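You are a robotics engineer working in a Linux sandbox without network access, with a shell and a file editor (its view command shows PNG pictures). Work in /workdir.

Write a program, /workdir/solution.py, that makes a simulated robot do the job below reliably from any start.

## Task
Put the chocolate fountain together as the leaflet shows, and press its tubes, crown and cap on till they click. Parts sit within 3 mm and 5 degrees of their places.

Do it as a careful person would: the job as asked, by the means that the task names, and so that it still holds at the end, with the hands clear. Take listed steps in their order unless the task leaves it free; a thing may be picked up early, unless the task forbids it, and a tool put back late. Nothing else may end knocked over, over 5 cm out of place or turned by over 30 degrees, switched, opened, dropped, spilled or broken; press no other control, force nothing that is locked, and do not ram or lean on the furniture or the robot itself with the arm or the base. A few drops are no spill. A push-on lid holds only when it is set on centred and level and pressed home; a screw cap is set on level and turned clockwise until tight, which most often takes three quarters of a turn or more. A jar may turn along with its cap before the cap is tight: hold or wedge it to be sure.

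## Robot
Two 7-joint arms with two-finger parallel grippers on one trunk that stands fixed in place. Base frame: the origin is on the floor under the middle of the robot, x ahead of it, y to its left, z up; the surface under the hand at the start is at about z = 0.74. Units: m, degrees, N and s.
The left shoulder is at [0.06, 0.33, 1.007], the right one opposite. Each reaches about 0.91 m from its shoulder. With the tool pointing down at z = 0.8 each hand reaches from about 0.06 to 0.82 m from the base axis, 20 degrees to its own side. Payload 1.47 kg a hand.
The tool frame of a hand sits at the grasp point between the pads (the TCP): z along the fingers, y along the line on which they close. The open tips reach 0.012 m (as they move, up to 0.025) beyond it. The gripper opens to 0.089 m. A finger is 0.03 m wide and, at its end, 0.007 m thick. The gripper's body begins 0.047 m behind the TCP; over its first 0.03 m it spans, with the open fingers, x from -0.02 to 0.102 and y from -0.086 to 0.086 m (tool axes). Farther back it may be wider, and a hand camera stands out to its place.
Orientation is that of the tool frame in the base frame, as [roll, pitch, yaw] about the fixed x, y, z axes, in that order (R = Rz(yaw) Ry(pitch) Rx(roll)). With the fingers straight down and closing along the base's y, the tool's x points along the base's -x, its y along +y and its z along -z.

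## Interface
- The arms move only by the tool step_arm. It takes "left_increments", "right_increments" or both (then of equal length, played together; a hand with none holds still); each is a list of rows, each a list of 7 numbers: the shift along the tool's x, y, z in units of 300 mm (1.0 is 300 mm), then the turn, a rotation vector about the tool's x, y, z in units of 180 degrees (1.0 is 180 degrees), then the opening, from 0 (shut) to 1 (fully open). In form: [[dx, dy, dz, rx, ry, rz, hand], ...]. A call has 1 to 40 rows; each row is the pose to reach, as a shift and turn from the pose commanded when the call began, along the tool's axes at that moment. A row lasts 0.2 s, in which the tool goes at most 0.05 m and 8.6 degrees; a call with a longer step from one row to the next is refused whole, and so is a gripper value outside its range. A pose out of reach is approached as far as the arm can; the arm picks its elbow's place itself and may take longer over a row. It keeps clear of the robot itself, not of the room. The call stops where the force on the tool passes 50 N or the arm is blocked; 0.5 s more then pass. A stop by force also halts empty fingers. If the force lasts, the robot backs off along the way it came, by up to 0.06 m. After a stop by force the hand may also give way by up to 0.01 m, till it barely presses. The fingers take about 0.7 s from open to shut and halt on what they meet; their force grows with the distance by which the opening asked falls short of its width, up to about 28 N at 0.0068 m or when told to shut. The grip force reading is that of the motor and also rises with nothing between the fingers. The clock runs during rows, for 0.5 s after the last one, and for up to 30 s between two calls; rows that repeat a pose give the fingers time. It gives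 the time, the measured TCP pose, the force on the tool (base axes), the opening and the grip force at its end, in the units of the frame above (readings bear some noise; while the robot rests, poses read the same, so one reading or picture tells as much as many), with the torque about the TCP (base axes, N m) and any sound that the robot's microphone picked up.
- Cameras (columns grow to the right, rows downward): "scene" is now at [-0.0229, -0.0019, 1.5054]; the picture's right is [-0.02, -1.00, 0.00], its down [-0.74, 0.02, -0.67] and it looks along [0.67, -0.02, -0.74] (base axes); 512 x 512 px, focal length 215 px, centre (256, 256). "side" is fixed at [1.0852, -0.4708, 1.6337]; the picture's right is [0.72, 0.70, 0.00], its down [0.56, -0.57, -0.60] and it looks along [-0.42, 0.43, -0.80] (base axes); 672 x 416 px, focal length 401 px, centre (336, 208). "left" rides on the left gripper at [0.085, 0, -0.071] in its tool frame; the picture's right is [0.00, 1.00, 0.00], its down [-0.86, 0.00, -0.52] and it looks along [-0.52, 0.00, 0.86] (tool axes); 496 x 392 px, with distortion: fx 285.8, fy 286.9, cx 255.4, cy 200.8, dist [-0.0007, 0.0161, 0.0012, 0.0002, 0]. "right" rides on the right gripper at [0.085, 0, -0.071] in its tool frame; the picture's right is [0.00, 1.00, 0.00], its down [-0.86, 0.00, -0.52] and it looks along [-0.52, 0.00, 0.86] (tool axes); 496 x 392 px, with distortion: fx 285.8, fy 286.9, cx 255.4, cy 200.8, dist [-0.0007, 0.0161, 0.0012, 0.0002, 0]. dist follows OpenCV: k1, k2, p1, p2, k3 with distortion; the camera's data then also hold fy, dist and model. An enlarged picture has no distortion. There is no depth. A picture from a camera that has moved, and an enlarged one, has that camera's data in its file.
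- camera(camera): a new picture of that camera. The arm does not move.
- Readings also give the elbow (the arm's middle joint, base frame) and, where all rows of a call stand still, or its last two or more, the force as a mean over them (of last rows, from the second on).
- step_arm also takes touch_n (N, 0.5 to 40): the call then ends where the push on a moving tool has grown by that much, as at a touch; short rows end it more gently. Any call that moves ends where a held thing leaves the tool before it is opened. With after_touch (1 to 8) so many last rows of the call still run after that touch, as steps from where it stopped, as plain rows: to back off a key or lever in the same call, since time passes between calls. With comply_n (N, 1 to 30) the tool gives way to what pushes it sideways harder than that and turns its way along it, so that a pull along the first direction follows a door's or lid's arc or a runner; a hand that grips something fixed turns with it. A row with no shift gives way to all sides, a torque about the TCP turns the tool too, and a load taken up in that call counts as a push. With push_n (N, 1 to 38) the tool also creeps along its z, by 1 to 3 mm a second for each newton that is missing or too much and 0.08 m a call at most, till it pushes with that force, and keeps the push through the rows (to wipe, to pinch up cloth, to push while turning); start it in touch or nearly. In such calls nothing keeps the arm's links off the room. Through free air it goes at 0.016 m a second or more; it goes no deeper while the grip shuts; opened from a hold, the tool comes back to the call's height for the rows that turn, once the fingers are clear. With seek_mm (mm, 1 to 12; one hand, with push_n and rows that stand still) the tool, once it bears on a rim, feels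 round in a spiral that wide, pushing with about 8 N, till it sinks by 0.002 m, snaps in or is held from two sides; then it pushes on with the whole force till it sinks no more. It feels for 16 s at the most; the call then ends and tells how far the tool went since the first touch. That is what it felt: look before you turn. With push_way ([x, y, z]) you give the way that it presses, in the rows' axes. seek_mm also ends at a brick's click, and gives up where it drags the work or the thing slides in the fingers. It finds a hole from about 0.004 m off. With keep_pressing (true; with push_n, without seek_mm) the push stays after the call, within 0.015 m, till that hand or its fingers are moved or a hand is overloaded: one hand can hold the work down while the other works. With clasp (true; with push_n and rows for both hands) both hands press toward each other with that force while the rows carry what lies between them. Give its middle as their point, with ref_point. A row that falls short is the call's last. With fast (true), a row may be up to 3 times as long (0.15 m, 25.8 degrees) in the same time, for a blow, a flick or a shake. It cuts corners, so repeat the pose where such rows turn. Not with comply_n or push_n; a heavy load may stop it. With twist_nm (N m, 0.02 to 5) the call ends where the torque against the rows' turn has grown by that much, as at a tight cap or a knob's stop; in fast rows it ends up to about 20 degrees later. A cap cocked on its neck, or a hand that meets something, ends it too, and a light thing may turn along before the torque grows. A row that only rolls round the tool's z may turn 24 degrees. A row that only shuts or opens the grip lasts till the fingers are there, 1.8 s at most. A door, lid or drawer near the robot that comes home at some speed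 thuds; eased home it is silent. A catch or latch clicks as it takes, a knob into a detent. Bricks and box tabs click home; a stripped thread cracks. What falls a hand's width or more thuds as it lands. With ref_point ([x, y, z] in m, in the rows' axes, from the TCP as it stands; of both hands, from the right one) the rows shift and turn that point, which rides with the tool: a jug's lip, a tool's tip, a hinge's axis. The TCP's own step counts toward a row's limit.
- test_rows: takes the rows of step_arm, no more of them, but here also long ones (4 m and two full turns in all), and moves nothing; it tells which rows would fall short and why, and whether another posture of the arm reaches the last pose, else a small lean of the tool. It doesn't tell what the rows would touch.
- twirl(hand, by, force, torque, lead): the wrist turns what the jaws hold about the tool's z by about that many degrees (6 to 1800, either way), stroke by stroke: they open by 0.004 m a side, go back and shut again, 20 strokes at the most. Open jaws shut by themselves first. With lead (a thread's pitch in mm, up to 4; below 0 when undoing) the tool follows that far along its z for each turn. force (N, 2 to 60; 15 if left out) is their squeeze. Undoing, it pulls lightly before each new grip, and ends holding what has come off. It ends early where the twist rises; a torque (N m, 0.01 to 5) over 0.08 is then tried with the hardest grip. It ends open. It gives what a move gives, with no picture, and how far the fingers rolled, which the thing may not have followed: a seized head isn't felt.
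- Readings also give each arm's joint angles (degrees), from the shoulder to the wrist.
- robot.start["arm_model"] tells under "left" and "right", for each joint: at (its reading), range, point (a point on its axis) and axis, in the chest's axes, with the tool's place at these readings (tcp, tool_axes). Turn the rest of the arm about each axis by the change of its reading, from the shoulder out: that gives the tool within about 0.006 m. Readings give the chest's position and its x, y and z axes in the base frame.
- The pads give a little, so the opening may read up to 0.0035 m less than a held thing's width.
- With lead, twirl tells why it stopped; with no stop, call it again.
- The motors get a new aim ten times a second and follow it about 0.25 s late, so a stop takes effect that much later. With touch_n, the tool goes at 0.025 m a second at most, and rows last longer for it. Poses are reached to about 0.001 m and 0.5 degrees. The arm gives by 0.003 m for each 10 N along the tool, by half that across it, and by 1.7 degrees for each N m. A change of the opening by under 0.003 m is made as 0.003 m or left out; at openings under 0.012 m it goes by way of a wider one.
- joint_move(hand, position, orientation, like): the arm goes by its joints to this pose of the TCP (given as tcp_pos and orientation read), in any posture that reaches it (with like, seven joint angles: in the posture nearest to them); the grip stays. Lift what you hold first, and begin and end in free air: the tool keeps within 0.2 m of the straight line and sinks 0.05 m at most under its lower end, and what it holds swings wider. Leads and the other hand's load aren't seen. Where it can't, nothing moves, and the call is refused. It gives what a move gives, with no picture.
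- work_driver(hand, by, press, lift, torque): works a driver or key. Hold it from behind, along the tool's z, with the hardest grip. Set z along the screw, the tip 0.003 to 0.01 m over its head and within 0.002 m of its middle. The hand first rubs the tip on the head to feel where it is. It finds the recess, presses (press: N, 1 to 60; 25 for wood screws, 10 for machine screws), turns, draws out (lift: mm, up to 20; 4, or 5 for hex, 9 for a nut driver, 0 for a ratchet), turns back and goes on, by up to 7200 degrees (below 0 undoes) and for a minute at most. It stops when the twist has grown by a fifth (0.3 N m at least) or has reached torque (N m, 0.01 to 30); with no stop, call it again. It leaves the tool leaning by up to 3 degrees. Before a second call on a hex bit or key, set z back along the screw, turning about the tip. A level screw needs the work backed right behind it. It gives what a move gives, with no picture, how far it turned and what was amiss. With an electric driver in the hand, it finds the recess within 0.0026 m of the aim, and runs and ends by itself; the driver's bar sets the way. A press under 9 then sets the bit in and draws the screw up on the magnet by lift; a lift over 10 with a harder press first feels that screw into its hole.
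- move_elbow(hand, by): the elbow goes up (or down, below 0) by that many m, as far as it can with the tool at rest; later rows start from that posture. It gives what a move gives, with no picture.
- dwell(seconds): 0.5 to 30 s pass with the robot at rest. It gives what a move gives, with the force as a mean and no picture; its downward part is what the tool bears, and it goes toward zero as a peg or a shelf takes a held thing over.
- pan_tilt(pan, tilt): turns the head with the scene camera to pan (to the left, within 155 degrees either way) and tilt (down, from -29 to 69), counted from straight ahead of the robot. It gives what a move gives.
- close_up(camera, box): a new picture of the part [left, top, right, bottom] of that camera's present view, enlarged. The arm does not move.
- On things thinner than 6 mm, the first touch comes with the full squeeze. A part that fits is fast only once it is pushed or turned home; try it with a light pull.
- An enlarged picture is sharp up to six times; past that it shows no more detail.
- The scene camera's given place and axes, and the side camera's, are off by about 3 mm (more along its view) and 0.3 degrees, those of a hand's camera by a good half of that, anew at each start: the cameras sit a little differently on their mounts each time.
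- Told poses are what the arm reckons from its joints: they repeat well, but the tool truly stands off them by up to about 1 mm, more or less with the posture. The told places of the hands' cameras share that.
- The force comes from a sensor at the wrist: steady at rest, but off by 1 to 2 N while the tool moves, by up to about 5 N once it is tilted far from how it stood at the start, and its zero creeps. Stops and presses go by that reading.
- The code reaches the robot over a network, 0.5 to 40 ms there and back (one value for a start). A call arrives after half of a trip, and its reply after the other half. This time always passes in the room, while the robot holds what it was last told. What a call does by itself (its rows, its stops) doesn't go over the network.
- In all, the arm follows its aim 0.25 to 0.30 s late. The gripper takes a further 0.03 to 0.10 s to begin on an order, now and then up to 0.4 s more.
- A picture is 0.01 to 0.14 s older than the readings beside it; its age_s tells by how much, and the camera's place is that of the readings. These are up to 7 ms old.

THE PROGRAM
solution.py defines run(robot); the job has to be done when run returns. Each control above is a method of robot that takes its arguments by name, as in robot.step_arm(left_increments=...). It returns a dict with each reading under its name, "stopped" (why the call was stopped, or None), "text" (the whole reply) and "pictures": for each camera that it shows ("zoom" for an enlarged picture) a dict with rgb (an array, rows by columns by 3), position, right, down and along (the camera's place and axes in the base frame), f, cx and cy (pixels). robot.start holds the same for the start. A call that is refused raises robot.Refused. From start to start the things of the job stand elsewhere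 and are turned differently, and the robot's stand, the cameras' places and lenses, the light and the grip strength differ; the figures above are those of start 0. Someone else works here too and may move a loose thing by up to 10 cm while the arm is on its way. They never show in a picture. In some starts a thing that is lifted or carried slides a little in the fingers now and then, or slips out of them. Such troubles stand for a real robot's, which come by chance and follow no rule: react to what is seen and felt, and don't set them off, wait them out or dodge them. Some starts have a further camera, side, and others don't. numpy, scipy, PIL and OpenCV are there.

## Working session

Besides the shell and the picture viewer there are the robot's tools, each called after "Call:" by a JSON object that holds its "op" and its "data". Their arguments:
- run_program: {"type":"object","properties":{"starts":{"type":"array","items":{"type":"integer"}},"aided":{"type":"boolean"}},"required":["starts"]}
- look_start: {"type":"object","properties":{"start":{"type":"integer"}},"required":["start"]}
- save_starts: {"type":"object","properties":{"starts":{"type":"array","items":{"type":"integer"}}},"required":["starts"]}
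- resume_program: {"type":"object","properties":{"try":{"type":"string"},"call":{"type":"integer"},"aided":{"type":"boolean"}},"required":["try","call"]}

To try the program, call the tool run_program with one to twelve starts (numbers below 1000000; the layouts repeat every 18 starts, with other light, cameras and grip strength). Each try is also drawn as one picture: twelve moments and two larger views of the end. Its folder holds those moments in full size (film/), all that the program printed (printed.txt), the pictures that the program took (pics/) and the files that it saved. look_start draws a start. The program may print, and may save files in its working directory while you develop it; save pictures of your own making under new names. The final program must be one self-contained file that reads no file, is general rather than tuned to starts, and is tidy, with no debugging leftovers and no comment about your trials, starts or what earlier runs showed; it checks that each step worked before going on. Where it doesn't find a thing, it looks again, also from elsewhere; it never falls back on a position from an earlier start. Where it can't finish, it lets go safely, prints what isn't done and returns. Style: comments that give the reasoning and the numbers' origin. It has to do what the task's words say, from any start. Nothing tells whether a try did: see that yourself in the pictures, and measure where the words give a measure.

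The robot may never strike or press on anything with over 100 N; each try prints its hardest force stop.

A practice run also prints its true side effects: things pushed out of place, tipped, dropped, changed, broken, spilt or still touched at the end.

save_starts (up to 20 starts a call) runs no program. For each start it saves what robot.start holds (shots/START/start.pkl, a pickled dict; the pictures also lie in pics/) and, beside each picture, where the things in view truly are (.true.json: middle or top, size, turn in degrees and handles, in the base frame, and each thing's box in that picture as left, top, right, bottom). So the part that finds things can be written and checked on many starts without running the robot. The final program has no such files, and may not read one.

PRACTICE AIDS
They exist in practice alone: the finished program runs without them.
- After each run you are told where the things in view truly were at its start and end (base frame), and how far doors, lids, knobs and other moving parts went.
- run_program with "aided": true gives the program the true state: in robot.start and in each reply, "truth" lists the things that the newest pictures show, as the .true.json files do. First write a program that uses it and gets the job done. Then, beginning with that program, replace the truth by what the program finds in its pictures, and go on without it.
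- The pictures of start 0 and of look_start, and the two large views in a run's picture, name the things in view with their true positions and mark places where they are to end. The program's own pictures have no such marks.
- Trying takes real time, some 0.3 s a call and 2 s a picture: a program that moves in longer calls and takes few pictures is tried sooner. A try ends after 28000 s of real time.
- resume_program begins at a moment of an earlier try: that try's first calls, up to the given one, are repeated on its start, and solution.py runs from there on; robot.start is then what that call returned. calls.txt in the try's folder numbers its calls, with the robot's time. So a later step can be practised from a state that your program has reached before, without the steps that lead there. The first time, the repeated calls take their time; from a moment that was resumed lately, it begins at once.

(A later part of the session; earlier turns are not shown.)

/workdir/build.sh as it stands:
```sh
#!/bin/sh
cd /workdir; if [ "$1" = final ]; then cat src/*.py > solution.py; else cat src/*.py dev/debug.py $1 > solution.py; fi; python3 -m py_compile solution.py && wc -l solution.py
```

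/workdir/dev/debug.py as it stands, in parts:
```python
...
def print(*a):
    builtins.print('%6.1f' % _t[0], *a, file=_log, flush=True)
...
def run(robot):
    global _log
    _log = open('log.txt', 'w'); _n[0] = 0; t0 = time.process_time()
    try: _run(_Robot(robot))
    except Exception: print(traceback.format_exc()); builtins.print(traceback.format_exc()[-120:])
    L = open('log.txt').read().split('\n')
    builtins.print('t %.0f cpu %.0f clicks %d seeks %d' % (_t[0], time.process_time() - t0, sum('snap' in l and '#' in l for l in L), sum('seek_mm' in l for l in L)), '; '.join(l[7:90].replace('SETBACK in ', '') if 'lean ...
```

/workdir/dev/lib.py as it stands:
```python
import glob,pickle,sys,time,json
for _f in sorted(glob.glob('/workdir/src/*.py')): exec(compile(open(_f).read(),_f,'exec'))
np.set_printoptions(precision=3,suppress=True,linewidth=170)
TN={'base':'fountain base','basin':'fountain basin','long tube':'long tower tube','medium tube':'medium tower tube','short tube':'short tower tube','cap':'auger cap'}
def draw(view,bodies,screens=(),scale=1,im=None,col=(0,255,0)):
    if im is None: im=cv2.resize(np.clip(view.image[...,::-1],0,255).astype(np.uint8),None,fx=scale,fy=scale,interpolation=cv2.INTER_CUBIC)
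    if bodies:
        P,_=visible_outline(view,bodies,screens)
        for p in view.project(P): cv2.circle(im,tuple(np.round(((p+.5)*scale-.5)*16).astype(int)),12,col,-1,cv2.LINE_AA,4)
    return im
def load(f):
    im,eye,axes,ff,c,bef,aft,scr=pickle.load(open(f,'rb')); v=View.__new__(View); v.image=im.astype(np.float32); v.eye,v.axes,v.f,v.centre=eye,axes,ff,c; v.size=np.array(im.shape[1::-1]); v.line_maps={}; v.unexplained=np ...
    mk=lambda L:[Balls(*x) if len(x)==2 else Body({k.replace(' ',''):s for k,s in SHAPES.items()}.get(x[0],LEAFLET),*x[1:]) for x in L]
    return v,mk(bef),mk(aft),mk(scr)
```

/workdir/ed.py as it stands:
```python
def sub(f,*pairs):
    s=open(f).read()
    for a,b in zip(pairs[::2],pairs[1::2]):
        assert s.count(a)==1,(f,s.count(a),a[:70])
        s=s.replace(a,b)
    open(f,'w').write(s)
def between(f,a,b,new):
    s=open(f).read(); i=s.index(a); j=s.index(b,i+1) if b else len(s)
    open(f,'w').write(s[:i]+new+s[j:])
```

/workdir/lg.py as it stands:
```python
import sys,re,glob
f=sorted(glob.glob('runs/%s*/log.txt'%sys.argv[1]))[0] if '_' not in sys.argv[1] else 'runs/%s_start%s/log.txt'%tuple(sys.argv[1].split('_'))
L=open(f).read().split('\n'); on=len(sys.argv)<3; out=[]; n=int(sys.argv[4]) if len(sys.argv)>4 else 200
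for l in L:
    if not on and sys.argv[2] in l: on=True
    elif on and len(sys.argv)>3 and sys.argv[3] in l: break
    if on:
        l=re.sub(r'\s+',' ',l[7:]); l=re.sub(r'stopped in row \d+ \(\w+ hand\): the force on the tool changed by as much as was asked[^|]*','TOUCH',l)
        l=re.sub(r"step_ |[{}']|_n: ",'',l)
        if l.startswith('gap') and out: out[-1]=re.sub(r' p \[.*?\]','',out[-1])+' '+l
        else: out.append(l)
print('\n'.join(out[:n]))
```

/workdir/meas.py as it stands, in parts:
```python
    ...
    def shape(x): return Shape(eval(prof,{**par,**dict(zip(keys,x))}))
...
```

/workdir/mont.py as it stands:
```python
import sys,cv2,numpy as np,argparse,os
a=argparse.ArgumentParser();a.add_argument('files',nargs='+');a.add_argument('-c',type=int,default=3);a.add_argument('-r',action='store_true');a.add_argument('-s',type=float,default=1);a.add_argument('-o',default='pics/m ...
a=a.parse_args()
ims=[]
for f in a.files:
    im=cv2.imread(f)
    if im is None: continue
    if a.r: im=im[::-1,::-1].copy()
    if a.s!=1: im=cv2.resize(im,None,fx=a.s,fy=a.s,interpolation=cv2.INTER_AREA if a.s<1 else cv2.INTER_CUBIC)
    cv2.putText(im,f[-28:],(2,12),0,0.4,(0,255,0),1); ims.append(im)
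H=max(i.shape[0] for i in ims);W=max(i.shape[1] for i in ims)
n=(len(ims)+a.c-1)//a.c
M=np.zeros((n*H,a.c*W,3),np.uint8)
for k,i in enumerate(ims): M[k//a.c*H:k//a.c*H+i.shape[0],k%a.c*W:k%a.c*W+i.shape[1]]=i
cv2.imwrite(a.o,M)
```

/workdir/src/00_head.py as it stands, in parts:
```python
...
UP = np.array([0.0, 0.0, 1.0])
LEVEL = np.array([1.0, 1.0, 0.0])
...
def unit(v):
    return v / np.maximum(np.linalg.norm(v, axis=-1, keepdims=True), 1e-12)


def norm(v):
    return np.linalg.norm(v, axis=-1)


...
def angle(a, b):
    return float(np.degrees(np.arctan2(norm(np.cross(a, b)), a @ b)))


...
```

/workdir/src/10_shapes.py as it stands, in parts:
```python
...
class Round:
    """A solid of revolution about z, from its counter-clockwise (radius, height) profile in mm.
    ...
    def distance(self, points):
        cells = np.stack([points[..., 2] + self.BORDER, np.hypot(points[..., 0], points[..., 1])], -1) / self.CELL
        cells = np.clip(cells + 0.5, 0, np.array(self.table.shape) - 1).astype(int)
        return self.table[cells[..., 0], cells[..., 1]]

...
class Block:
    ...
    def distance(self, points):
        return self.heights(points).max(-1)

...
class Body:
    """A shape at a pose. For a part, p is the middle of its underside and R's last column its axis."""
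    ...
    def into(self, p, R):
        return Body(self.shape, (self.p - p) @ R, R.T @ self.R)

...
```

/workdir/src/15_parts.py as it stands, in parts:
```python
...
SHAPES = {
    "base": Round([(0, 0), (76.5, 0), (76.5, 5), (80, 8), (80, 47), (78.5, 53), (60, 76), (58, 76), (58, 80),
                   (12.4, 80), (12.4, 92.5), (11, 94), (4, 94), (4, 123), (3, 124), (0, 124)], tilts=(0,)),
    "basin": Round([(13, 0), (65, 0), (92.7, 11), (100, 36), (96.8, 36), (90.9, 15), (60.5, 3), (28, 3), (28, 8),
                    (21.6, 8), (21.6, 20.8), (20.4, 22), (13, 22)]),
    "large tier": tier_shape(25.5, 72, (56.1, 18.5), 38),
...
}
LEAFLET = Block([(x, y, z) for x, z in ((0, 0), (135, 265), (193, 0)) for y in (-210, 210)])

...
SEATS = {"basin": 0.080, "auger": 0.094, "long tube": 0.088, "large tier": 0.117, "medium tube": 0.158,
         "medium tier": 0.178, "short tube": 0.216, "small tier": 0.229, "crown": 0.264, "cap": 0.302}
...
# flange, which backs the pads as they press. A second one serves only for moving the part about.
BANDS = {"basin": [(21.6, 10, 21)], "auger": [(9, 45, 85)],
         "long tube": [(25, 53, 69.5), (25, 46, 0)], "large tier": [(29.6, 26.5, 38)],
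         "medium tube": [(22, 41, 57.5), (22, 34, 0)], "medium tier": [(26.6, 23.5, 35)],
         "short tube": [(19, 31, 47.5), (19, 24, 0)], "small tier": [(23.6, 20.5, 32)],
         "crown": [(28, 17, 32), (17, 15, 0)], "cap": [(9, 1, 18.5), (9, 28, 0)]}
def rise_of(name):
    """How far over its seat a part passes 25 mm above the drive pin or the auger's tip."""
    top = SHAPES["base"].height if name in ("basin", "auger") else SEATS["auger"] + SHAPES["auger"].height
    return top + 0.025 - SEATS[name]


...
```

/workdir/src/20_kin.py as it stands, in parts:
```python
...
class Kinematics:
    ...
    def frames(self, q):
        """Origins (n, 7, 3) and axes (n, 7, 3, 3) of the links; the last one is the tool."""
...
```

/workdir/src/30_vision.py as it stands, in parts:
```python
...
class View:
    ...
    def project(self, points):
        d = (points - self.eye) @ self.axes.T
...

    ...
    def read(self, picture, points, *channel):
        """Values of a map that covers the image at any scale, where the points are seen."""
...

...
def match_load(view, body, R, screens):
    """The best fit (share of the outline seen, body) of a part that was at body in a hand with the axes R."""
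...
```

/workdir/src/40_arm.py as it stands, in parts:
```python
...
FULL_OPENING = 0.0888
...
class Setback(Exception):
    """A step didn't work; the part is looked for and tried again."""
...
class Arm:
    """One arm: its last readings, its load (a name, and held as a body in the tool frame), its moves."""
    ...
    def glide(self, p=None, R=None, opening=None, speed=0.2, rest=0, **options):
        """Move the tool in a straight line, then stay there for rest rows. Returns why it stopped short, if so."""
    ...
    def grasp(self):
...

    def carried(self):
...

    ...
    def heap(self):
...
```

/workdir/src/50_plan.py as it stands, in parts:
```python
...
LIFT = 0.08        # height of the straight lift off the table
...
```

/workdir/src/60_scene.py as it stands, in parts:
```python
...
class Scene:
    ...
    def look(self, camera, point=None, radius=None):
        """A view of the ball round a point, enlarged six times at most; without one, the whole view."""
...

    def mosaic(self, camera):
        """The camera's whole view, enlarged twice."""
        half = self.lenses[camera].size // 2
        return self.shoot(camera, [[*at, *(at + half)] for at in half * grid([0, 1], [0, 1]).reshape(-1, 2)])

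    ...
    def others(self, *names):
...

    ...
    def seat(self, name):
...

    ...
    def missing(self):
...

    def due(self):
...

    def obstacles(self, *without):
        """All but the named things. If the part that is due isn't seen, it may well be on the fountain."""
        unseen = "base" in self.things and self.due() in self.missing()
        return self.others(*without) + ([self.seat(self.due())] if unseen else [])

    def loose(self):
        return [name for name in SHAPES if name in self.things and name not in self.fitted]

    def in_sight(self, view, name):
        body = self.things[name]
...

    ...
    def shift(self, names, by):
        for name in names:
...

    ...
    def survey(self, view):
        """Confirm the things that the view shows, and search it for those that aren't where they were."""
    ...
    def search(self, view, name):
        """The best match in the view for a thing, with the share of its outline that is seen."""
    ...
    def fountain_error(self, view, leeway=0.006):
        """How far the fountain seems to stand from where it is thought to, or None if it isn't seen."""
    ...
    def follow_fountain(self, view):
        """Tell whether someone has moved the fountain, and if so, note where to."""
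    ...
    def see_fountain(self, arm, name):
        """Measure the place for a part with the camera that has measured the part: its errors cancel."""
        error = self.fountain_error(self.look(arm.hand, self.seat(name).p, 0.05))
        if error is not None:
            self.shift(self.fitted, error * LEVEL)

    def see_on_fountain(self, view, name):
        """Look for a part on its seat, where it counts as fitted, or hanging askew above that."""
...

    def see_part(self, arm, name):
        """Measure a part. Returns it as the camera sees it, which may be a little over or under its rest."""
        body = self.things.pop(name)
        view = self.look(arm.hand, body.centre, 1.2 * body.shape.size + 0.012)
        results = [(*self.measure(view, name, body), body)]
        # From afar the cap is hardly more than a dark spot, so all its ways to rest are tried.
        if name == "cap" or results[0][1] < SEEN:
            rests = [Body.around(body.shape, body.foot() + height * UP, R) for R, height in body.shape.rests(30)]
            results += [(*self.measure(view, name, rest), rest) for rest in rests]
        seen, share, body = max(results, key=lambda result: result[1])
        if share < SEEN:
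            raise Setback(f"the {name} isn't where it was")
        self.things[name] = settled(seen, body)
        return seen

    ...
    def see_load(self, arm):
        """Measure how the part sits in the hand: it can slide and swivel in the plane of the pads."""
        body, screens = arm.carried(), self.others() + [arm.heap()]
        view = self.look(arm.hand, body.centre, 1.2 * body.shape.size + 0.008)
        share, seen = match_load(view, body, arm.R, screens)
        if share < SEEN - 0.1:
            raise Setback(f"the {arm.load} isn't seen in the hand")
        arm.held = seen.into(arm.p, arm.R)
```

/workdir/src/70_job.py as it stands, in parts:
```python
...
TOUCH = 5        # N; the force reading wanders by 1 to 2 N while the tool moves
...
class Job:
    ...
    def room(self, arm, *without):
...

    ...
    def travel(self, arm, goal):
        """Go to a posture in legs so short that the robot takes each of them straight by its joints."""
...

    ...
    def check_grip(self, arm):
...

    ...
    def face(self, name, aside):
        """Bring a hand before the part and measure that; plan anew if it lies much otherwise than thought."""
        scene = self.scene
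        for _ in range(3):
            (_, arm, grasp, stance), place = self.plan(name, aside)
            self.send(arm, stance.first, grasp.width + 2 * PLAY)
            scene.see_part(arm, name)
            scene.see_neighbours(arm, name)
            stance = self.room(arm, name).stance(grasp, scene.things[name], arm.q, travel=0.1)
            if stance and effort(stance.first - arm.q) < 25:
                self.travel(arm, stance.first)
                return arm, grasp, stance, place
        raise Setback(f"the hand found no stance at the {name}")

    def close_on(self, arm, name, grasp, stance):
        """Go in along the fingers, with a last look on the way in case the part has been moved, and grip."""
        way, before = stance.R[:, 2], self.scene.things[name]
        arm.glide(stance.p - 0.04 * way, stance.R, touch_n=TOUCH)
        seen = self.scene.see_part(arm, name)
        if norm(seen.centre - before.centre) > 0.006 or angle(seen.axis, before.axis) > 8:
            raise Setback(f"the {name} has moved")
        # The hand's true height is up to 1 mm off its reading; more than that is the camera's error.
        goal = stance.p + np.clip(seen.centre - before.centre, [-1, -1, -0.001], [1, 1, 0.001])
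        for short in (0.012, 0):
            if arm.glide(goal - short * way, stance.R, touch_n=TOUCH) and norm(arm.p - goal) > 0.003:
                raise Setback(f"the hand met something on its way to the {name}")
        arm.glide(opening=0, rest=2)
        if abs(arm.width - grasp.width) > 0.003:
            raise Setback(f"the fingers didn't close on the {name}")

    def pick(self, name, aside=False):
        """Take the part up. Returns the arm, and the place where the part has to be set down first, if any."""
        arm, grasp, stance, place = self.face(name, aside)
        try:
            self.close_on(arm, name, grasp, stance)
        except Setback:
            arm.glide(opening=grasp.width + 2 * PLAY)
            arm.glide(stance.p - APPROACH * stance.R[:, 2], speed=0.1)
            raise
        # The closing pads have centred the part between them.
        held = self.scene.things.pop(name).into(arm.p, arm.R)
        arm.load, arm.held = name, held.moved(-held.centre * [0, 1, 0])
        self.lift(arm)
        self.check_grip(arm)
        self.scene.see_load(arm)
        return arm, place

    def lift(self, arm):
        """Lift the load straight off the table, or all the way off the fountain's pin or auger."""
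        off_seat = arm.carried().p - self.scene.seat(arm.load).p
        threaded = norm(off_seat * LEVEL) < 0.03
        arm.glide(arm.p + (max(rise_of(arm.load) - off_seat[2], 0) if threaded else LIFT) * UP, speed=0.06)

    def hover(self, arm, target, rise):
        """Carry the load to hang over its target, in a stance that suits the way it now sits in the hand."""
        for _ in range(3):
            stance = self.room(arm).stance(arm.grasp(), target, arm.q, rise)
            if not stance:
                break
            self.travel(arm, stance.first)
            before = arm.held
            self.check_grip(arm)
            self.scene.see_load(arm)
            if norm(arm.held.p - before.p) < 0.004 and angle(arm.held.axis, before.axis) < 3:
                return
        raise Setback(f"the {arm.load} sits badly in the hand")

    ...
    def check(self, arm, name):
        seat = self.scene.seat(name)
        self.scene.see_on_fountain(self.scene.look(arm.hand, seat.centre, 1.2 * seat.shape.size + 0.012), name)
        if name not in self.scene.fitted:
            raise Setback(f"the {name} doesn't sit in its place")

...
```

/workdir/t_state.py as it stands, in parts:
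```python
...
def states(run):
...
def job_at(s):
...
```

```bash
cd /workdir && cat > e_.py <<'E'
from ed import *
f='src/70_job.py'
sub(f,'''        self.lift(arm)
        self.check_grip(arm)
        self.scene.see_load(arm)
        return arm, place

    def lift(self, arm):
        """Lift the load straight off the table, or all the way off the fountain's pin or auger."""
        off_seat = arm.carried().p - self.scene.seat(arm.load).p
        threaded = norm(off_seat * LEVEL) < 0.03
        arm.glide(arm.p + (max(rise_of(arm.load) - off_seat[2], 0) if threaded else LIFT) * UP, speed=0.06)
''','''        self.lift(arm, LIFT)
        expected = arm.carried()
        self.scene.see_load(arm)
        # A part that has slid down in the fingers isn't clear of its stand or its neighbours yet.
        self.lift(arm, expected.centre[2] - arm.carried().centre[2])
        return arm, place

    def lift(self, arm, by=0.0):
        """Lift the load straight up; if it is on the fountain's pin or auger, all the way off that."""
        off_seat = arm.carried().p - self.scene.seat(arm.load).p
        if norm(off_seat * LEVEL) < 0.03:
            by = rise_of(arm.load) - off_seat[2]
        if by > 0.01:
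            arm.glide(arm.p + by * UP, speed=0.06)
        self.check_grip(arm)
''','''        for _ in range(3):
            stance = self.room(arm).stance(arm.grasp(), target, arm.q, rise)
            if not stance:
                break
            self.travel(arm, stance.first)
            before = arm.held
            self.check_grip(arm)
            self.scene.see_load(arm)
            if norm(arm.held.p - before.p) < 0.004 and angle(arm.held.axis, before.axis) < 3:
                return
        raise Setback(f"the {arm.load} sits badly in the hand")
''','''        stance = self.room(arm).stance(arm.grasp(), target, arm.q, rise)
        if not stance:
            raise Setback(f"the {arm.load} sits badly in the hand")
        self.travel(arm, stance.first)
        self.check_grip(arm)
''','''        for _ in range(3):
            self.hover(arm, scene.seat(name), rise_of(name))
            if scene.follow_fountain(scene.look("scene", scene.seat("basin").p, 0.22)):
''','''        for _ in range(4):
            self.hover(arm, scene.seat(name), rise_of(name))
            if scene.see_load(arm) or scene.follow_fountain(scene.look("scene", scene.seat("basin").p, 0.22)):
''','''        way, before = stance.R[:, 2], self.scene.things[name]
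        arm.glide(stance.p - 0.04 * way, stance.R, touch_n=TOUCH)
        seen = self.scene.see_part(arm, name)
''','''        way, before = stance.R[:, 2], self.scene.things[name]
        arm.glide(stance.p - 0.04 * way, stance.R, touch_n=TOUCH)
        view = self.scene.look_at(arm, before)
        seen = self.scene.see_part(view, name) if self.scene.in_sight(view, name) else before
''','''            scene.see_part(arm, name)
''','''            scene.see_part(scene.look_at(arm, scene.things[name]), name)
''','''        seat = self.scene.seat(name)
        self.scene.see_on_fountain(self.scene.look(arm.hand, seat.centre, 1.2 * seat.shape.size + 0.012), name)
''','''        self.scene.see_on_fountain(self.scene.look_at(arm, self.scene.seat(name)), name)
''')
f='src/60_scene.py'
sub(f,'''    def see_part(self, arm, name):
        """Measure a part. Returns it as the camera sees it, which may be a little over or under its rest."""
        body = self.things.pop(name)
        view = self.look(arm.hand, body.centre, 1.2 * body.shape.size + 0.012)
''','''    def see_part(self, view, name):
        """Measure a part. Returns it as the camera sees it, which may be a little over or under its rest."""
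        body = self.things.pop(name)
''','''    def mosaic(self, camera):''','''    def look_at(self, arm, body):
        return self.look(arm.hand, body.centre, 1.2 * body.shape.size + 0.012)

    def mosaic(self, camera):''','''        """Measure how the part sits in the hand: it can slide and swivel in the plane of the pads."""
        body, screens = arm.carried(), self.others() + [arm.heap()]
        view = self.look(arm.hand, body.centre, 1.2 * body.shape.size + 0.008)
        share, seen = match_load(view, body, arm.R, screens)
''','''        """Measure how the part sits in the hand, and tell whether it has slid or swivelled by much."""
        body = arm.carried()
        share, seen = match_load(self.look_at(arm, body), body, arm.R, self.others() + [arm.heap()])
''','''        arm.held = seen.into(arm.p, arm.R)
''','''        arm.held = seen.into(arm.p, arm.R)
        return norm(seen.p - body.p) > 0.004 or angle(seen.axis, body.axis) > 3
''','''        error = self.fountain_error(self.look(arm.hand, self.seat(name).p, 0.05))
        if error is not None:
            self.shift(self.fitted, error * LEVEL)
''','''        # Where the part hides its place, the basin round about shows in a wider view.
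        for radius in (0.05, 0.2):
            view = self.look(arm.hand, self.seat(name).p, radius)
            error = self.fountain_error(view)
            if error is not None:
                # The flatter the line of sight, the less it tells about the distance.
                sight = unit(self.seat(name).p - view.eye)
                ahead, doubt = unit(sight * LEVEL), min(1 + sight[2], 1)
                return self.shift(self.fitted, error * LEVEL - doubt * (error @ ahead) * ahead)
''','''        """All but the named things. If the part that is due isn't seen, it may well be on the fountain."""
        unseen = "base" in self.things and self.due() in self.missing()
        return self.others(*without) + ([self.seat(self.due())] if unseen else [])
''','''        """All but the named things. If the part that is due isn't seen, it may well be on the fountain."""
        bodies = self.others(*without)
        if "stand" in self.things:
            bodies.append(Body(STAND_PIN, self.things["stand"].p, np.eye(3)))
        if "base" in self.things and self.due() in self.missing():
            bodies.append(self.seat(self.due()))
        return bodies
''')
sub('src/15_parts.py','(25, 53, 69.5)','(25, 54, 69.5)','(22, 41, 57.5)','(22, 42, 57.5)','(19, 31, 47.5)','(19, 32, 47.5)','LEAFLET = Block','STAND_PIN = Round([(0, 0), (4, 0), (4, 50), (0, 50)])\nLEAFLET = Block')
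E
python3 e_.py; rm e_.py; cat > /tmp/t.py <<'E'
exec(open('dev/lib.py').read())
v,b,a,s=load('runs/025_start215/v026.pkl'); st=[x for x in s if getattr(x,'shape',0) is SHAPES['stand']][0]
im=draw(v,[Body(STAND_PIN,st.p,np.eye(3)),st],scale=3); cv2.imwrite('pics/m.png',im[100:450,100:700])
E
python3 /tmp/t.py
```

```text
(no output)
```

View /workdir/pics/m.png

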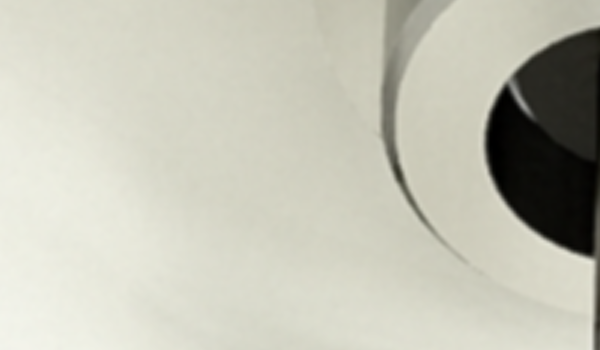

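```bash
cd /workdir && cat > /tmp/t.py <<'E'
exec(open('dev/lib.py').read())
v,b,a,s=load('runs/025_start215/v026.pkl'); st=[x for x in s if getattr(x,'shape',0) is SHAPES['stand']][0]
im=draw(v,[Body(STAND_PIN,st.p,np.eye(3)),st],scale=3); u,w=(v.project(st.p+.04*UP)*3).astype(int); cv2.imwrite('pics/m.png',im[w-120:w+120,u-200:u+200][::-1,::-1])
E
python3 /tmp/t.py
```

```text
(no output)
```

View /workdir/pics/m.png

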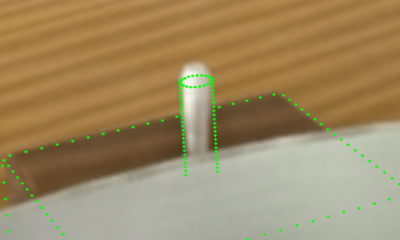

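```bash
cd /workdir && sed -i 's/(4, 50), (0, 50)/(4, 54), (0, 54)/' src/15_parts.py && cat > dev/drop.py <<'E'

# experiment: drop parts once on their way
DROP = {'auger', 'large tier', 'medium tube', 'small tier', 'crown'}
_swing = Arm.swing; _dropped = set()
def _sw(self, q):
    if self.load in DROP - _dropped:
        _dropped.add(self.load); print('== DROP', self.load)
        _swing(self, self.q + (q - self.q) * 0.4)
        self.glide(opening=min(self.width + 0.03, FULL_OPENING), rest=2); self.glide(opening=0, rest=3)
    _swing(self, q)
Arm.swing = _sw
_run0 = _run
def _run(robot):
    _dropped.clear(); _run0(robot)
E
./build.sh dev/drop.py
```

```text
1816 solution.py
```

Call:
{"op": "run_program", "data": {"starts": [216,217,218,219]}}

```text
start 216: the program ran to its end; ended at 180 s after 138 calls; force stops 0; side effects: none; picture: runs/026_start216/film.png
truly, at the start (base frame, m): fountain base middle [0.497, 0.004, 0.802], turned 86.0 degrees; fountain basin middle [0.547, 0.324, 0.758], turned 26.0 degrees; auger middle [0.776, -0.17, 0.873], turned -127.0 degrees; large tier middle [0.606, -0.182, 0.759], turned -95.0 degrees; medium tier middle [0.449, -0.391, 0.757], turned 136.0 degrees; small tier middle [0.675, -0.34, 0.756], turned -98.0 degrees; long tower tube middle [0.781, 0.412, 0.768], turned 42.0 degrees; medium tower tube middle [0.676, 0.068, 0.766], turned 179.0 degrees; short tower tube middle [0.728, 0.183, 0.762], turned 151.0 degrees; crown middle [0.779, -0.406, 0.756], turned -84.0 degrees; auger cap middle [0.459, -0.106, 0.749], turned 175.0 degrees
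truly, at the end (base frame, m): fountain base middle [0.497, 0.004, 0.802], turned 86.0 degrees; fountain basin middle [0.497, 0.004, 0.838], turned -15.0 degrees; auger middle [0.942, -0.07, 0.749], turned 44.0 degrees; large tier middle [0.606, -0.182, 0.759], turned -95.0 degrees; medium tier middle [0.449, -0.391, 0.757], turned 136.0 degrees; small tier middle [0.675, -0.34, 0.756], turned -98.0 degrees; long tower tube middle [0.781, 0.412, 0.768], turned 42.0 degrees; medium tower tube middle [0.676, 0.068, 0.766], turned 179.0 degrees; short tower tube middle [0.728, 0.183, 0.762], turned 151.0 degrees; crown middle [0.779, -0.406, 0.756], turned -84.0 degrees; auger cap middle [0.403, -0.208, 0.749], turned 44.0 degrees
t 171 cpu 88 clicks 0 seeks 0 !! put the auger has slipped out of the hand; !! pick there is no way to take hold of the auger; !! pick there is no way to take hold of the auger; !! pick there is no way to take hold of the auger; !! pick there is no way to take hold of the auger; !! pick there is no way to take hold of the auger; Stopped: there is no way to take hold of the auger.; Not done: auger, long tube, large tier, medium tube, medium tier, short tube, small

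start 217: the program ran to its end; ended at 319 s after 309 calls; force stops 0; side effects: none; picture: runs/026_start217/film.png
truly, at the start (base frame, m): fountain base middle [0.538, -0.014, 0.802], turned -180.0 degrees; fountain basin middle [0.6, 0.2, 0.758], turned -90.0 degrees; auger middle [0.737, -0.208, 0.873], turned -107.0 degrees; large tier middle [0.523, -0.2, 0.759], turned -74.0 degrees; medium tier middle [0.502, -0.516, 0.757], turned -122.0 degrees; small tier middle [0.809, -0.344, 0.756], turned -58.0 degrees; long tower tube middle [0.693, 0.03, 0.768], turned 76.0 degrees; medium tower tube middle [0.76, 0.251, 0.766], turned -166.0 degrees; short tower tube middle [0.737, 0.391, 0.762], turned -159.0 degrees; crown middle [0.785, -0.505, 0.756], turned -114.0 degrees; auger cap middle [0.682, -0.048, 0.749], turned 99.0 degrees
truly, at the end (base frame, m): fountain base middle [0.538, -0.014, 0.802], turned -180.0 degrees; fountain basin middle [0.538, -0.013, 0.838], turned 174.0 degrees; auger middle [0.606, -0.092, 0.749], turned 101.0 degrees; large tier middle [0.523, -0.2, 0.759], turned -74.0 degrees; medium tier middle [0.502, -0.516, 0.757], turned -122.0 degrees; small tier middle [0.809, -0.344, 0.756], turned -58.0 degrees; long tower tube middle [0.647, 0.011, 0.767], turned -150.0 degrees; medium tower tube middle [0.771, 0.278, 0.766], turned 58.0 degrees; short tower tube middle [0.737, 0.391, 0.762], turned -159.0 degrees; crown middle [0.785, -0.505, 0.756], turned -114.0 degrees; auger cap middle [0.682, -0.048, 0.749], turned 99.0 degrees
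t 319 cpu 78 clicks 0 seeks 1 !! put the arm was stopped on its way; !! put the arm was stopped on its way; !! pick there is no way to take hold of the auger; !! pick there is no way to take hold of the auger; !! pick there is no way to take hold of the auger; !! pick there is no way to take hold of the auger; !! pick there is no way to take hold of the auger; Stopped: there is no way to take hold of the auger.; Not done: auger, long tube, large tier, medium tube, medium tier, short tube, small

start 218: the program ran to its end; ended at 127 s after 119 calls; force stops 0; side effects: none; picture: runs/026_start218/film.png
truly, at the start (base frame, m): fountain base middle [0.418, 0.179, 0.802], turned 157.0 degrees; fountain basin middle [0.617, 0.456, 0.758], turned -91.0 degrees; auger middle [0.621, -0.124, 0.873], turned -91.0 degrees; large tier middle [0.431, -0.057, 0.759], turned -112.0 degrees; medium tier middle [0.442, -0.249, 0.757], turned -8.0 degrees; small tier middle [0.863, -0.145, 0.756], turned 29.0 degrees; long tower tube middle [0.798, 0.053, 0.768], turned -32.0 degrees; medium tower tube middle [0.593, 0.259, 0.766], turned 33.0 degrees; short tower tube middle [0.716, 0.264, 0.762], turned 151.0 degrees; crown middle [0.571, -0.414, 0.756], turned 127.0 degrees; auger cap middle [0.591, 0.053, 0.749], turned 159.0 degrees; auger stand middle [0.621, -0.124, 0.766], turned -91.0 degrees
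truly, at the end (base frame, m): fountain base middle [0.418, 0.179, 0.802], turned 157.0 degrees; fountain basin middle [0.419, 0.179, 0.838], turned -111.0 degrees; auger middle [0.568, -0.16, 0.749], turned -1.0 degrees; large tier middle [0.431, -0.057, 0.759], turned -112.0 degrees; medium tier middle [0.441, -0.249, 0.757], turned -8.0 degrees; small tier middle [0.863, -0.145, 0.756], turned 29.0 degrees; long tower tube middle [0.798, 0.053, 0.768], turned -32.0 degrees; medium tower tube middle [0.593, 0.259, 0.766], turned 33.0 degrees; short tower tube middle [0.716, 0.264, 0.762], turned 151.0 degrees; crown middle [0.571, -0.414, 0.756], turned 127.0 degrees; auger cap middle [0.591, 0.053, 0.749], turned 159.0 degrees
t 117 cpu 50 clicks 0 seeks 0 !! put the auger has slipped out of the hand; !! pick there is no way to take hold of the auger; !! pick there is no way to take hold of the auger; !! pick there is no way to take hold of the auger; !! pick there is no way to take hold of the auger; !! pick there is no way to take hold of the auger; Stopped: there is no way to take hold of the auger.; Not done: auger, long tube, large tier, medium tube, medium tier, short tube, small

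start 219: the program ran to its end; ended at 333 s after 300 calls; force stops 0; side effects: none; picture: runs/026_start219/film.png
truly, at the start (base frame, m): fountain base middle [0.615, -0.019, 0.802], turned -92.0 degrees; fountain basin middle [0.556, 0.32, 0.758], turned 134.0 degrees; auger middle [0.708, -0.184, 0.873], turned -84.0 degrees; large tier middle [0.575, -0.2, 0.759], turned -90.0 degrees; medium tier middle [0.662, -0.432, 0.757], turned 95.0 degrees; small tier middle [0.805, -0.302, 0.756], turned 8.0 degrees; long tower tube middle [0.832, -0.109, 0.768], turned -59.0 degrees; medium tower tube middle [0.765, 0.226, 0.766], turned -118.0 degrees; short tower tube middle [0.746, 0.374, 0.762], turned 97.0 degrees; crown middle [0.431, -0.2, 0.756], turned 58.0 degrees; auger cap middle [0.689, 0.112, 0.749], turned 140.0 degrees; auger stand middle [0.708, -0.184, 0.766], turned -84.0 degrees
truly, at the end (base frame, m): fountain base middle [0.615, -0.019, 0.802], turned -92.0 degrees; fountain basin middle [0.616, -0.019, 0.838], turned 103.0 degrees; auger middle [0.598, -0.206, 0.787], turned -63.0 degrees; large tier middle [0.575, -0.2, 0.759], turned -90.0 degrees; medium tier middle [0.662, -0.432, 0.757], turned 95.0 degrees; small tier middle [0.805, -0.302, 0.756], turned 8.0 degrees; long tower tube middle [0.832, -0.109, 0.768], turned -59.0 degrees; medium tower tube middle [0.765, 0.226, 0.766], turned -118.0 degrees; short tower tube middle [0.746, 0.374, 0.762], turned 97.0 degrees; crown middle [0.431, -0.2, 0.756], turned 58.0 degrees; auger cap middle [0.387, -0.048, 0.749], turned 135.0 degrees
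t 333 cpu 99 clicks 0 seeks 0 !! put the auger has slipped out of the hand; !! pick the auger isn't to be seen; !! pick there is no way to take hold of the auger; !! pick there is no way to take hold of the auger; !! pick there is no way to take hold of the auger; !! pick there is no way to take hold of the auger; Stopped: there is no way to take hold of the auger.; Not done: auger, long tube, large tier, medium tube, medium tier, short tube, small
```

```bash
cd /workdir && python3 mont.py -c 2 -s 0.4 $(for s in 216 217 218 219; do python3 - <<E
import glob,cv2
print([f for f in sorted(glob.glob('runs/026_start$s/v*survey.jpg')) if cv2.imread(f).shape[1]>1500][-1])
E
done)
```

```text
(no output)
```

View /workdir/pics/m.png

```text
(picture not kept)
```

```bash
cd /workdir && python3 lg.py 026_217 'DROP' 'no way' 90 | grep -v "v0 survey" | cut -c1-190
```

```text
== DROP auger
#132 joint r dq 0 p [729.5 -203.7 974.8] F [0.2 0.3 -0.8] w 17.7 [-12 28 17 91 45 46 81] 
#133 r [0.0 0.0 0.0] p [729.4 -203.5 974.6] F [0.4 0.0 -0.5] w 47.7 heard: thud
#134 r [0.0 0.0 0.0] p [729.5 -203.5 974.8] F [0.6 -0.1 -0.2] w 9.3 
#135 joint r dq 1 p [713.4 -188.4 1058.7] F [0.4 0.3 -0.9] w 9.3 [-12 17 18 96 46 43 77] 
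#136 joint r dq 2 p [557.1 -29.6 966.1] F [0.7 0.4 -0.6] w 0.0 [-12 18 33 108 43 54 76] stopped (right hand): the held thing left the tool; the commanded pose is now the measured one
!! SETBACK in put the arm was stopped on its way
#137 r [0.0 0.0 0.0] p [557.9 -31.0 967.1] F [0.6 -0.4 -0.5] w 0.0 
== let_go
#138 r [0.0 0.0 0.0] p [557.9 -31.0 967.1] F [0.5 -0.3 -0.6] w 12.1 
#139 r [0.0 -0.0 -100.0] p [563.3 -100.5 1038.4] F [0.6 -0.2 -0.5] w 12.1 
== look_around
#140 joint r dq 1 p [498.8 -318.6 1092.2] F [0.2 -0.1 -0.5] w 12.1 [-23 -14 14 113 21 76 76] 
#141 joint r dq 0 p [333.3 -486.6 1155.2] F [-0.6 -0.1 -0.3] w 12.1 [-30 -38 0 122 0 85 76] 
 v0 fountain_error base share 0.80 n 367 shift [0.3 0.6 -0.4] turn 0.0
 v0 see_on_fountain auger share 0.14 n 178 shift [0.3 0.8 -1.1] turn 3.5
 v0 see_on_fountain auger share 0.14 n 184 shift [-7.2 8.3 -18.6] turn 16.6
 v40 survey; missing [auger]
#150 l [0.0 0.0 0.0] p [333.1 487.2 1155.0] F [0.3 0.8 0.3] w 88.7 
#151 joint l dq 1 p [563.5 392.8 1170.8] F [0.5 0.8 0.1] w 88.7 [-13 -8 10 99 -11 70 16] 
#152 joint l dq 1 p [719.6 139.7 1120.1] F [-0.1 0.8 0.0] w 88.7 [4 21 20 77 -21 55 28] 
 v0 fountain_error base share 0.60 n 225 shift [-4.1 1.8 0.9] turn 0.0
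 v0 see_on_fountain auger share 0.22 n 55 shift [-0.3 0.2 -3.2] turn 0.6
 v0 see_on_fountain auger share 0.26 n 53 shift [-11.0 9.4 1.2] turn 9.3
 v41 survey; missing []
#157 joint l dq 2 p [560.6 395.1 1170.8] F [0.4 0.4 0.5] w 88.7 [-11 -9 8 100 -11 70 28] 
#158 joint l dq 0 p [332.1 487.5 1156.0] F [0.4 0.1 -0.2] w 88.7 [-30 -38 -0 122 -0 85 28] 
#159 r [0.0 0.0 0.0] p [332.8 -487.6 1154.9] F [-0.2 0.0 -0.4] w 88.7 
#160 joint r dq 4 p [560.6 -395.0 1168.9] F [-0.4 0.0 -0.6] w 88.7 [-17 -9 13 100 -10 70 52] 
#161 joint r dq 1 p [718.8 -139.5 1119.8] F [-0.3 0.3 -0.6] w 88.7 [5 21 18 77 -21 55 28] 
 v0 fountain_error base share 0.74 n 237 shift [-4.7 0.9 -0.8] turn 0.0
 v42 survey; missing []
#166 joint r dq 3 p [561.2 -393.7 1170.2] F [-0.4 0.1 0.0] w 88.7 [-10 -9 7 100 -11 70 29] 
#167 joint r dq 1 p [332.0 -486.6 1155.2] F [-0.2 -0.1 -0.8] w 88.7 [-30 -39 -0 122 0 85 28] 
#168 l [0.0 0.0 0.0] p [333.5 488.1 1154.6] F [0.2 0.9 0.2] w 88.7 
#169 joint l dq 1 p [500.0 299.7 1119.9] F [0.1 1.0 0.2] w 88.7 [-16 -32 16 132 11 48 -4] 
 v0 fountain_error base share 0.74 n 230 shift [-4.0 2.3 -0.1] turn 0.0
 v43 survey; missing []
#174 joint l dq 1 p [333.3 487.9 1154.9] F [0.4 0.5 0.5] w 88.7 [-29 -38 -1 122 -0 85 -4] 
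#175 r [0.0 0.0 0.0] p [333.2 -487.7 1155.3] F [-0.1 -0.1 -0.5] w 88.7 
#176 joint r dq 1 p [500.0 -299.9 1120.3] F [-0.3 0.3 -0.4] w 88.7 [-16 -32 16 132 10 48 -4] 
 v0 fountain_error base share 0.72 n 294 shift [-4.3 -0.2 -0.7] turn 0.0
 v44 survey; missing []
== pick auger
```

```bash
cd /workdir && cat > slips.py <<'E'
import sys,re,glob,numpy as np
seen=set()
for f in sorted(glob.glob('runs/%s*/log.txt'%(sys.argv[1] if len(sys.argv)>1 else ''))):
    L=open(f).read().split('\n')
    if any('DROP' in l for l in L): continue
    k=0; grip=None; part=None; wprev=0
    for l in L:
        m=re.search(r'== pick (.*)',l)
        if m: part=m.group(1); grip=None
        if '== let_go' in l: grip=None; part=None
        m=re.search(r'^\s*(\S+) #(\d+) (\w+) (\w) (.*) p \[(.*?)\] F.* w (\S+)',l)
        if not m: continue
        t=float(m.group(1)); p=np.array(m.group(6).split(),float); w=float(m.group(7))
        if part and grip is None and p[2]<900 and w<wprev-5 and m.group(5).startswith('[0.0 0.0 0.0]'): grip=(t,p,w); k+=1
        elif grip and ('left the tool' in l or w<grip[2]-2.5):
            print(f[5:-8],'grip no',k,part,m.group(3),'dt %.1f'%(t-grip[0]),'moved',(p-grip[1]).round(),'w %.1f->%.1f'%(grip[2],w),'left' if 'left the tool' in l else ''); grip=None; part=None
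        wprev=w
E
python3 slips.py; ls -d runs/*/log.txt | wc -l
```

```text
012_start2 grip no 1 basin step_ dt 1.4 moved [-0.  0. 58.] w 42.9->0.0 left
012_start2 grip no 8 short tube step_ dt 1.7 moved [-0.  1. 69.] w 37.2->0.0 left
018_start2 grip no 4 large tier step_ dt 1.9 moved [-0. -0. 66.] w 58.5->0.0 left
018_start5 grip no 1 basin joint dt 5.7 moved [  31. -230.  151.] w 42.7->0.0 left
019_start199 grip no 5 large tier step_ dt 2.2 moved [ 0. -0. 71.] w 58.8->0.0 left
019_start199 grip no 10 small tier step_ dt 1.6 moved [ 0.  0. 60.] w 46.8->0.0 left
019_start200 grip no 8 small tier step_ dt 1.5 moved [-0.  1. 49.] w 46.4->0.0 left
019_start204 grip no 1 basin step_ dt 1.5 moved [ 0. -0. 60.] w 42.5->0.0 left
019_start206 grip no 8 small tier step_ dt 1.8 moved [ 0. -0. 80.] w 46.4->17.3 left
019_start209 grip no 1 cap step_ dt 9.4 moved [-99.  87.  -4.] w 17.9->6.4 
019_start209 grip no 11 cap step_ dt 1.3 moved [-1.  0. 52.] w 17.6->0.0 left
025_start210 grip no 2 basin step_ dt 10.6 moved [ 173. -149. -109.] w 54.7->42.8 
025_start211 grip no 5 medium tube step_ dt 1.3 moved [-0. -0. 50.] w 44.0->0.0 left
025_start213 grip no 10 cap joint dt 6.9 moved [-383. -205.   83.] w 18.0->15.3 
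025_start214 grip no 7 short tube step_ dt 2.0 moved [-0. -0. 79.] w 38.1->0.0 left
47
```

```bash
cd /workdir && sed -i 's/"auger": \[(9, 45, 85)\],/"auger": [(9, 45, 85), (9, 95, 135), (9, 145, 185)],/' src/15_parts.py && cat t_plan.py | head -40 && cat > /tmp/t.py <<'E'
exec(open('t_state.py').read())
for run in ('026_218','026_216'):
    s=[x for x in states(run) if x[0]=='pick'][-1]; job,S=job_at(s); t=time.time()
    for without in ((),('stand',)):
        for n in without: del S.things[n]
        try:
            plan,place=job.plan('auger',False); print(run,without,plan.cost,plan.arm.hand,plan.grasp.held.p,plan.grasp.held.axis,place and (place.centre,place.axis),time.time()-t)
        except Setback as e: print(run,without,e,time.time()-t)
E
python3 /tmp/t.py
```

```text
import sys; args=sys.argv[1:]; sys.argv=['x']
exec(open('t_survey.py').read().split("if __name__")[0])
def job_of(st):
    job=Job(Rb); job.arms=parked(); job.scene=S=Scene(Rb,job.arms)
    F,S.table=pickle.load(open(f'pics/found_{st}.pkl','rb')); S.wall=S.table[0,1]-.14
    S.things={k:Body(SHAPES.get(k,LEAFLET),*v) for k,v in F.items()}; return job,S
def show(p): g=p.grasp; return '%s%.0f%s %.0f'%(p.arm.hand[0],np.degrees(np.arctan2(g.held.axis[0],-g.held.axis[2])),'' if g.fits else '*',p.cost)
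if __name__=='__main__':
  for st in args:
    job,S=job_of(st); out=[]; t0=time.time()
    def pick(n,aside=False):
        t=time.time(); plan,place=job.plan(n,aside); out.append('%s %s%s%s'%(n[:3],show(plan),' ->%s%s'%(place.centre[:2].round(2),'up' if place.axis[2]>.9 else '') if place else '',' (%.0fs)'%(time.time()-t) if time.time()-t>8 else ''))
        S.things[n]=place or S.seat(n); return None,place
    job.pick=pick; job.set_down=lambda *a:None
    try:
        job.make_room()
        for n in SEATS:
            if pick(n)[1]: pick(n)
    except Setback as e: out.append('!! %s'%e)
    print(int(st)%18,'%.0fs'%(time.time()-t0),'; '.join(out),flush=True)
026_218 () 9.499792631009552 right [0.16 0.   0.02] [-1.  0. -0.] (array([ 0.295, -0.375,  0.748]), array([0.707, 0.707, 0.   ])) 22.381404638290405
026_218 ('stand',) 9.009693730627715 right [0.054 0.    0.048] [-0.924  0.    -0.383] None 23.54387927055359
026_216 () there is no way to take hold of the auger 0.6296596527099609
026_216 ('stand',) there is no way to take hold of the auger 1.216742992401123
```

```bash
cd /workdir && cat > dev/drop.py <<'E'

# experiment: drop parts once on their way
DROP = set(SEATS) - {'auger'}
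_swing = Arm.swing; _dropped = set(); _job = []
_init = Job.__init__
def _in(self, r): _init(self, r); _job[:] = [self]
Job.__init__ = _in
def _sw(self, q):
    if self.load in DROP - _dropped:
        for share in (0.8, 0.5, 0.3, 0.1, 0):
            at = self.q + (q - self.q) * share
            if norm((self.kinematics.frames(at)[0][0, -1] - _job[0].scene.things['base'].p)[:2]) > 0.12 + SHAPES[self.load].size: break
        _dropped.add(self.load); print('== DROP', self.load)
        if share: _swing(self, at)
        self.glide(opening=min(self.width + 0.03, FULL_OPENING), rest=2); self.glide(opening=0, rest=3)
        raise Setback('D')
    _swing(self, q)
Arm.swing = _sw
_run0 = _run
def _run(robot):
    _dropped.clear(); _run0(robot)
E
sed -i "s/if ('!!' in l and 'REFUSED joint' not in l)/if ('!!' in l and 'REFUSED joint' not in l and not l.endswith(' D'))/" dev/debug.py; ./build.sh dev/drop.py
```

```text
1823 solution.py
```

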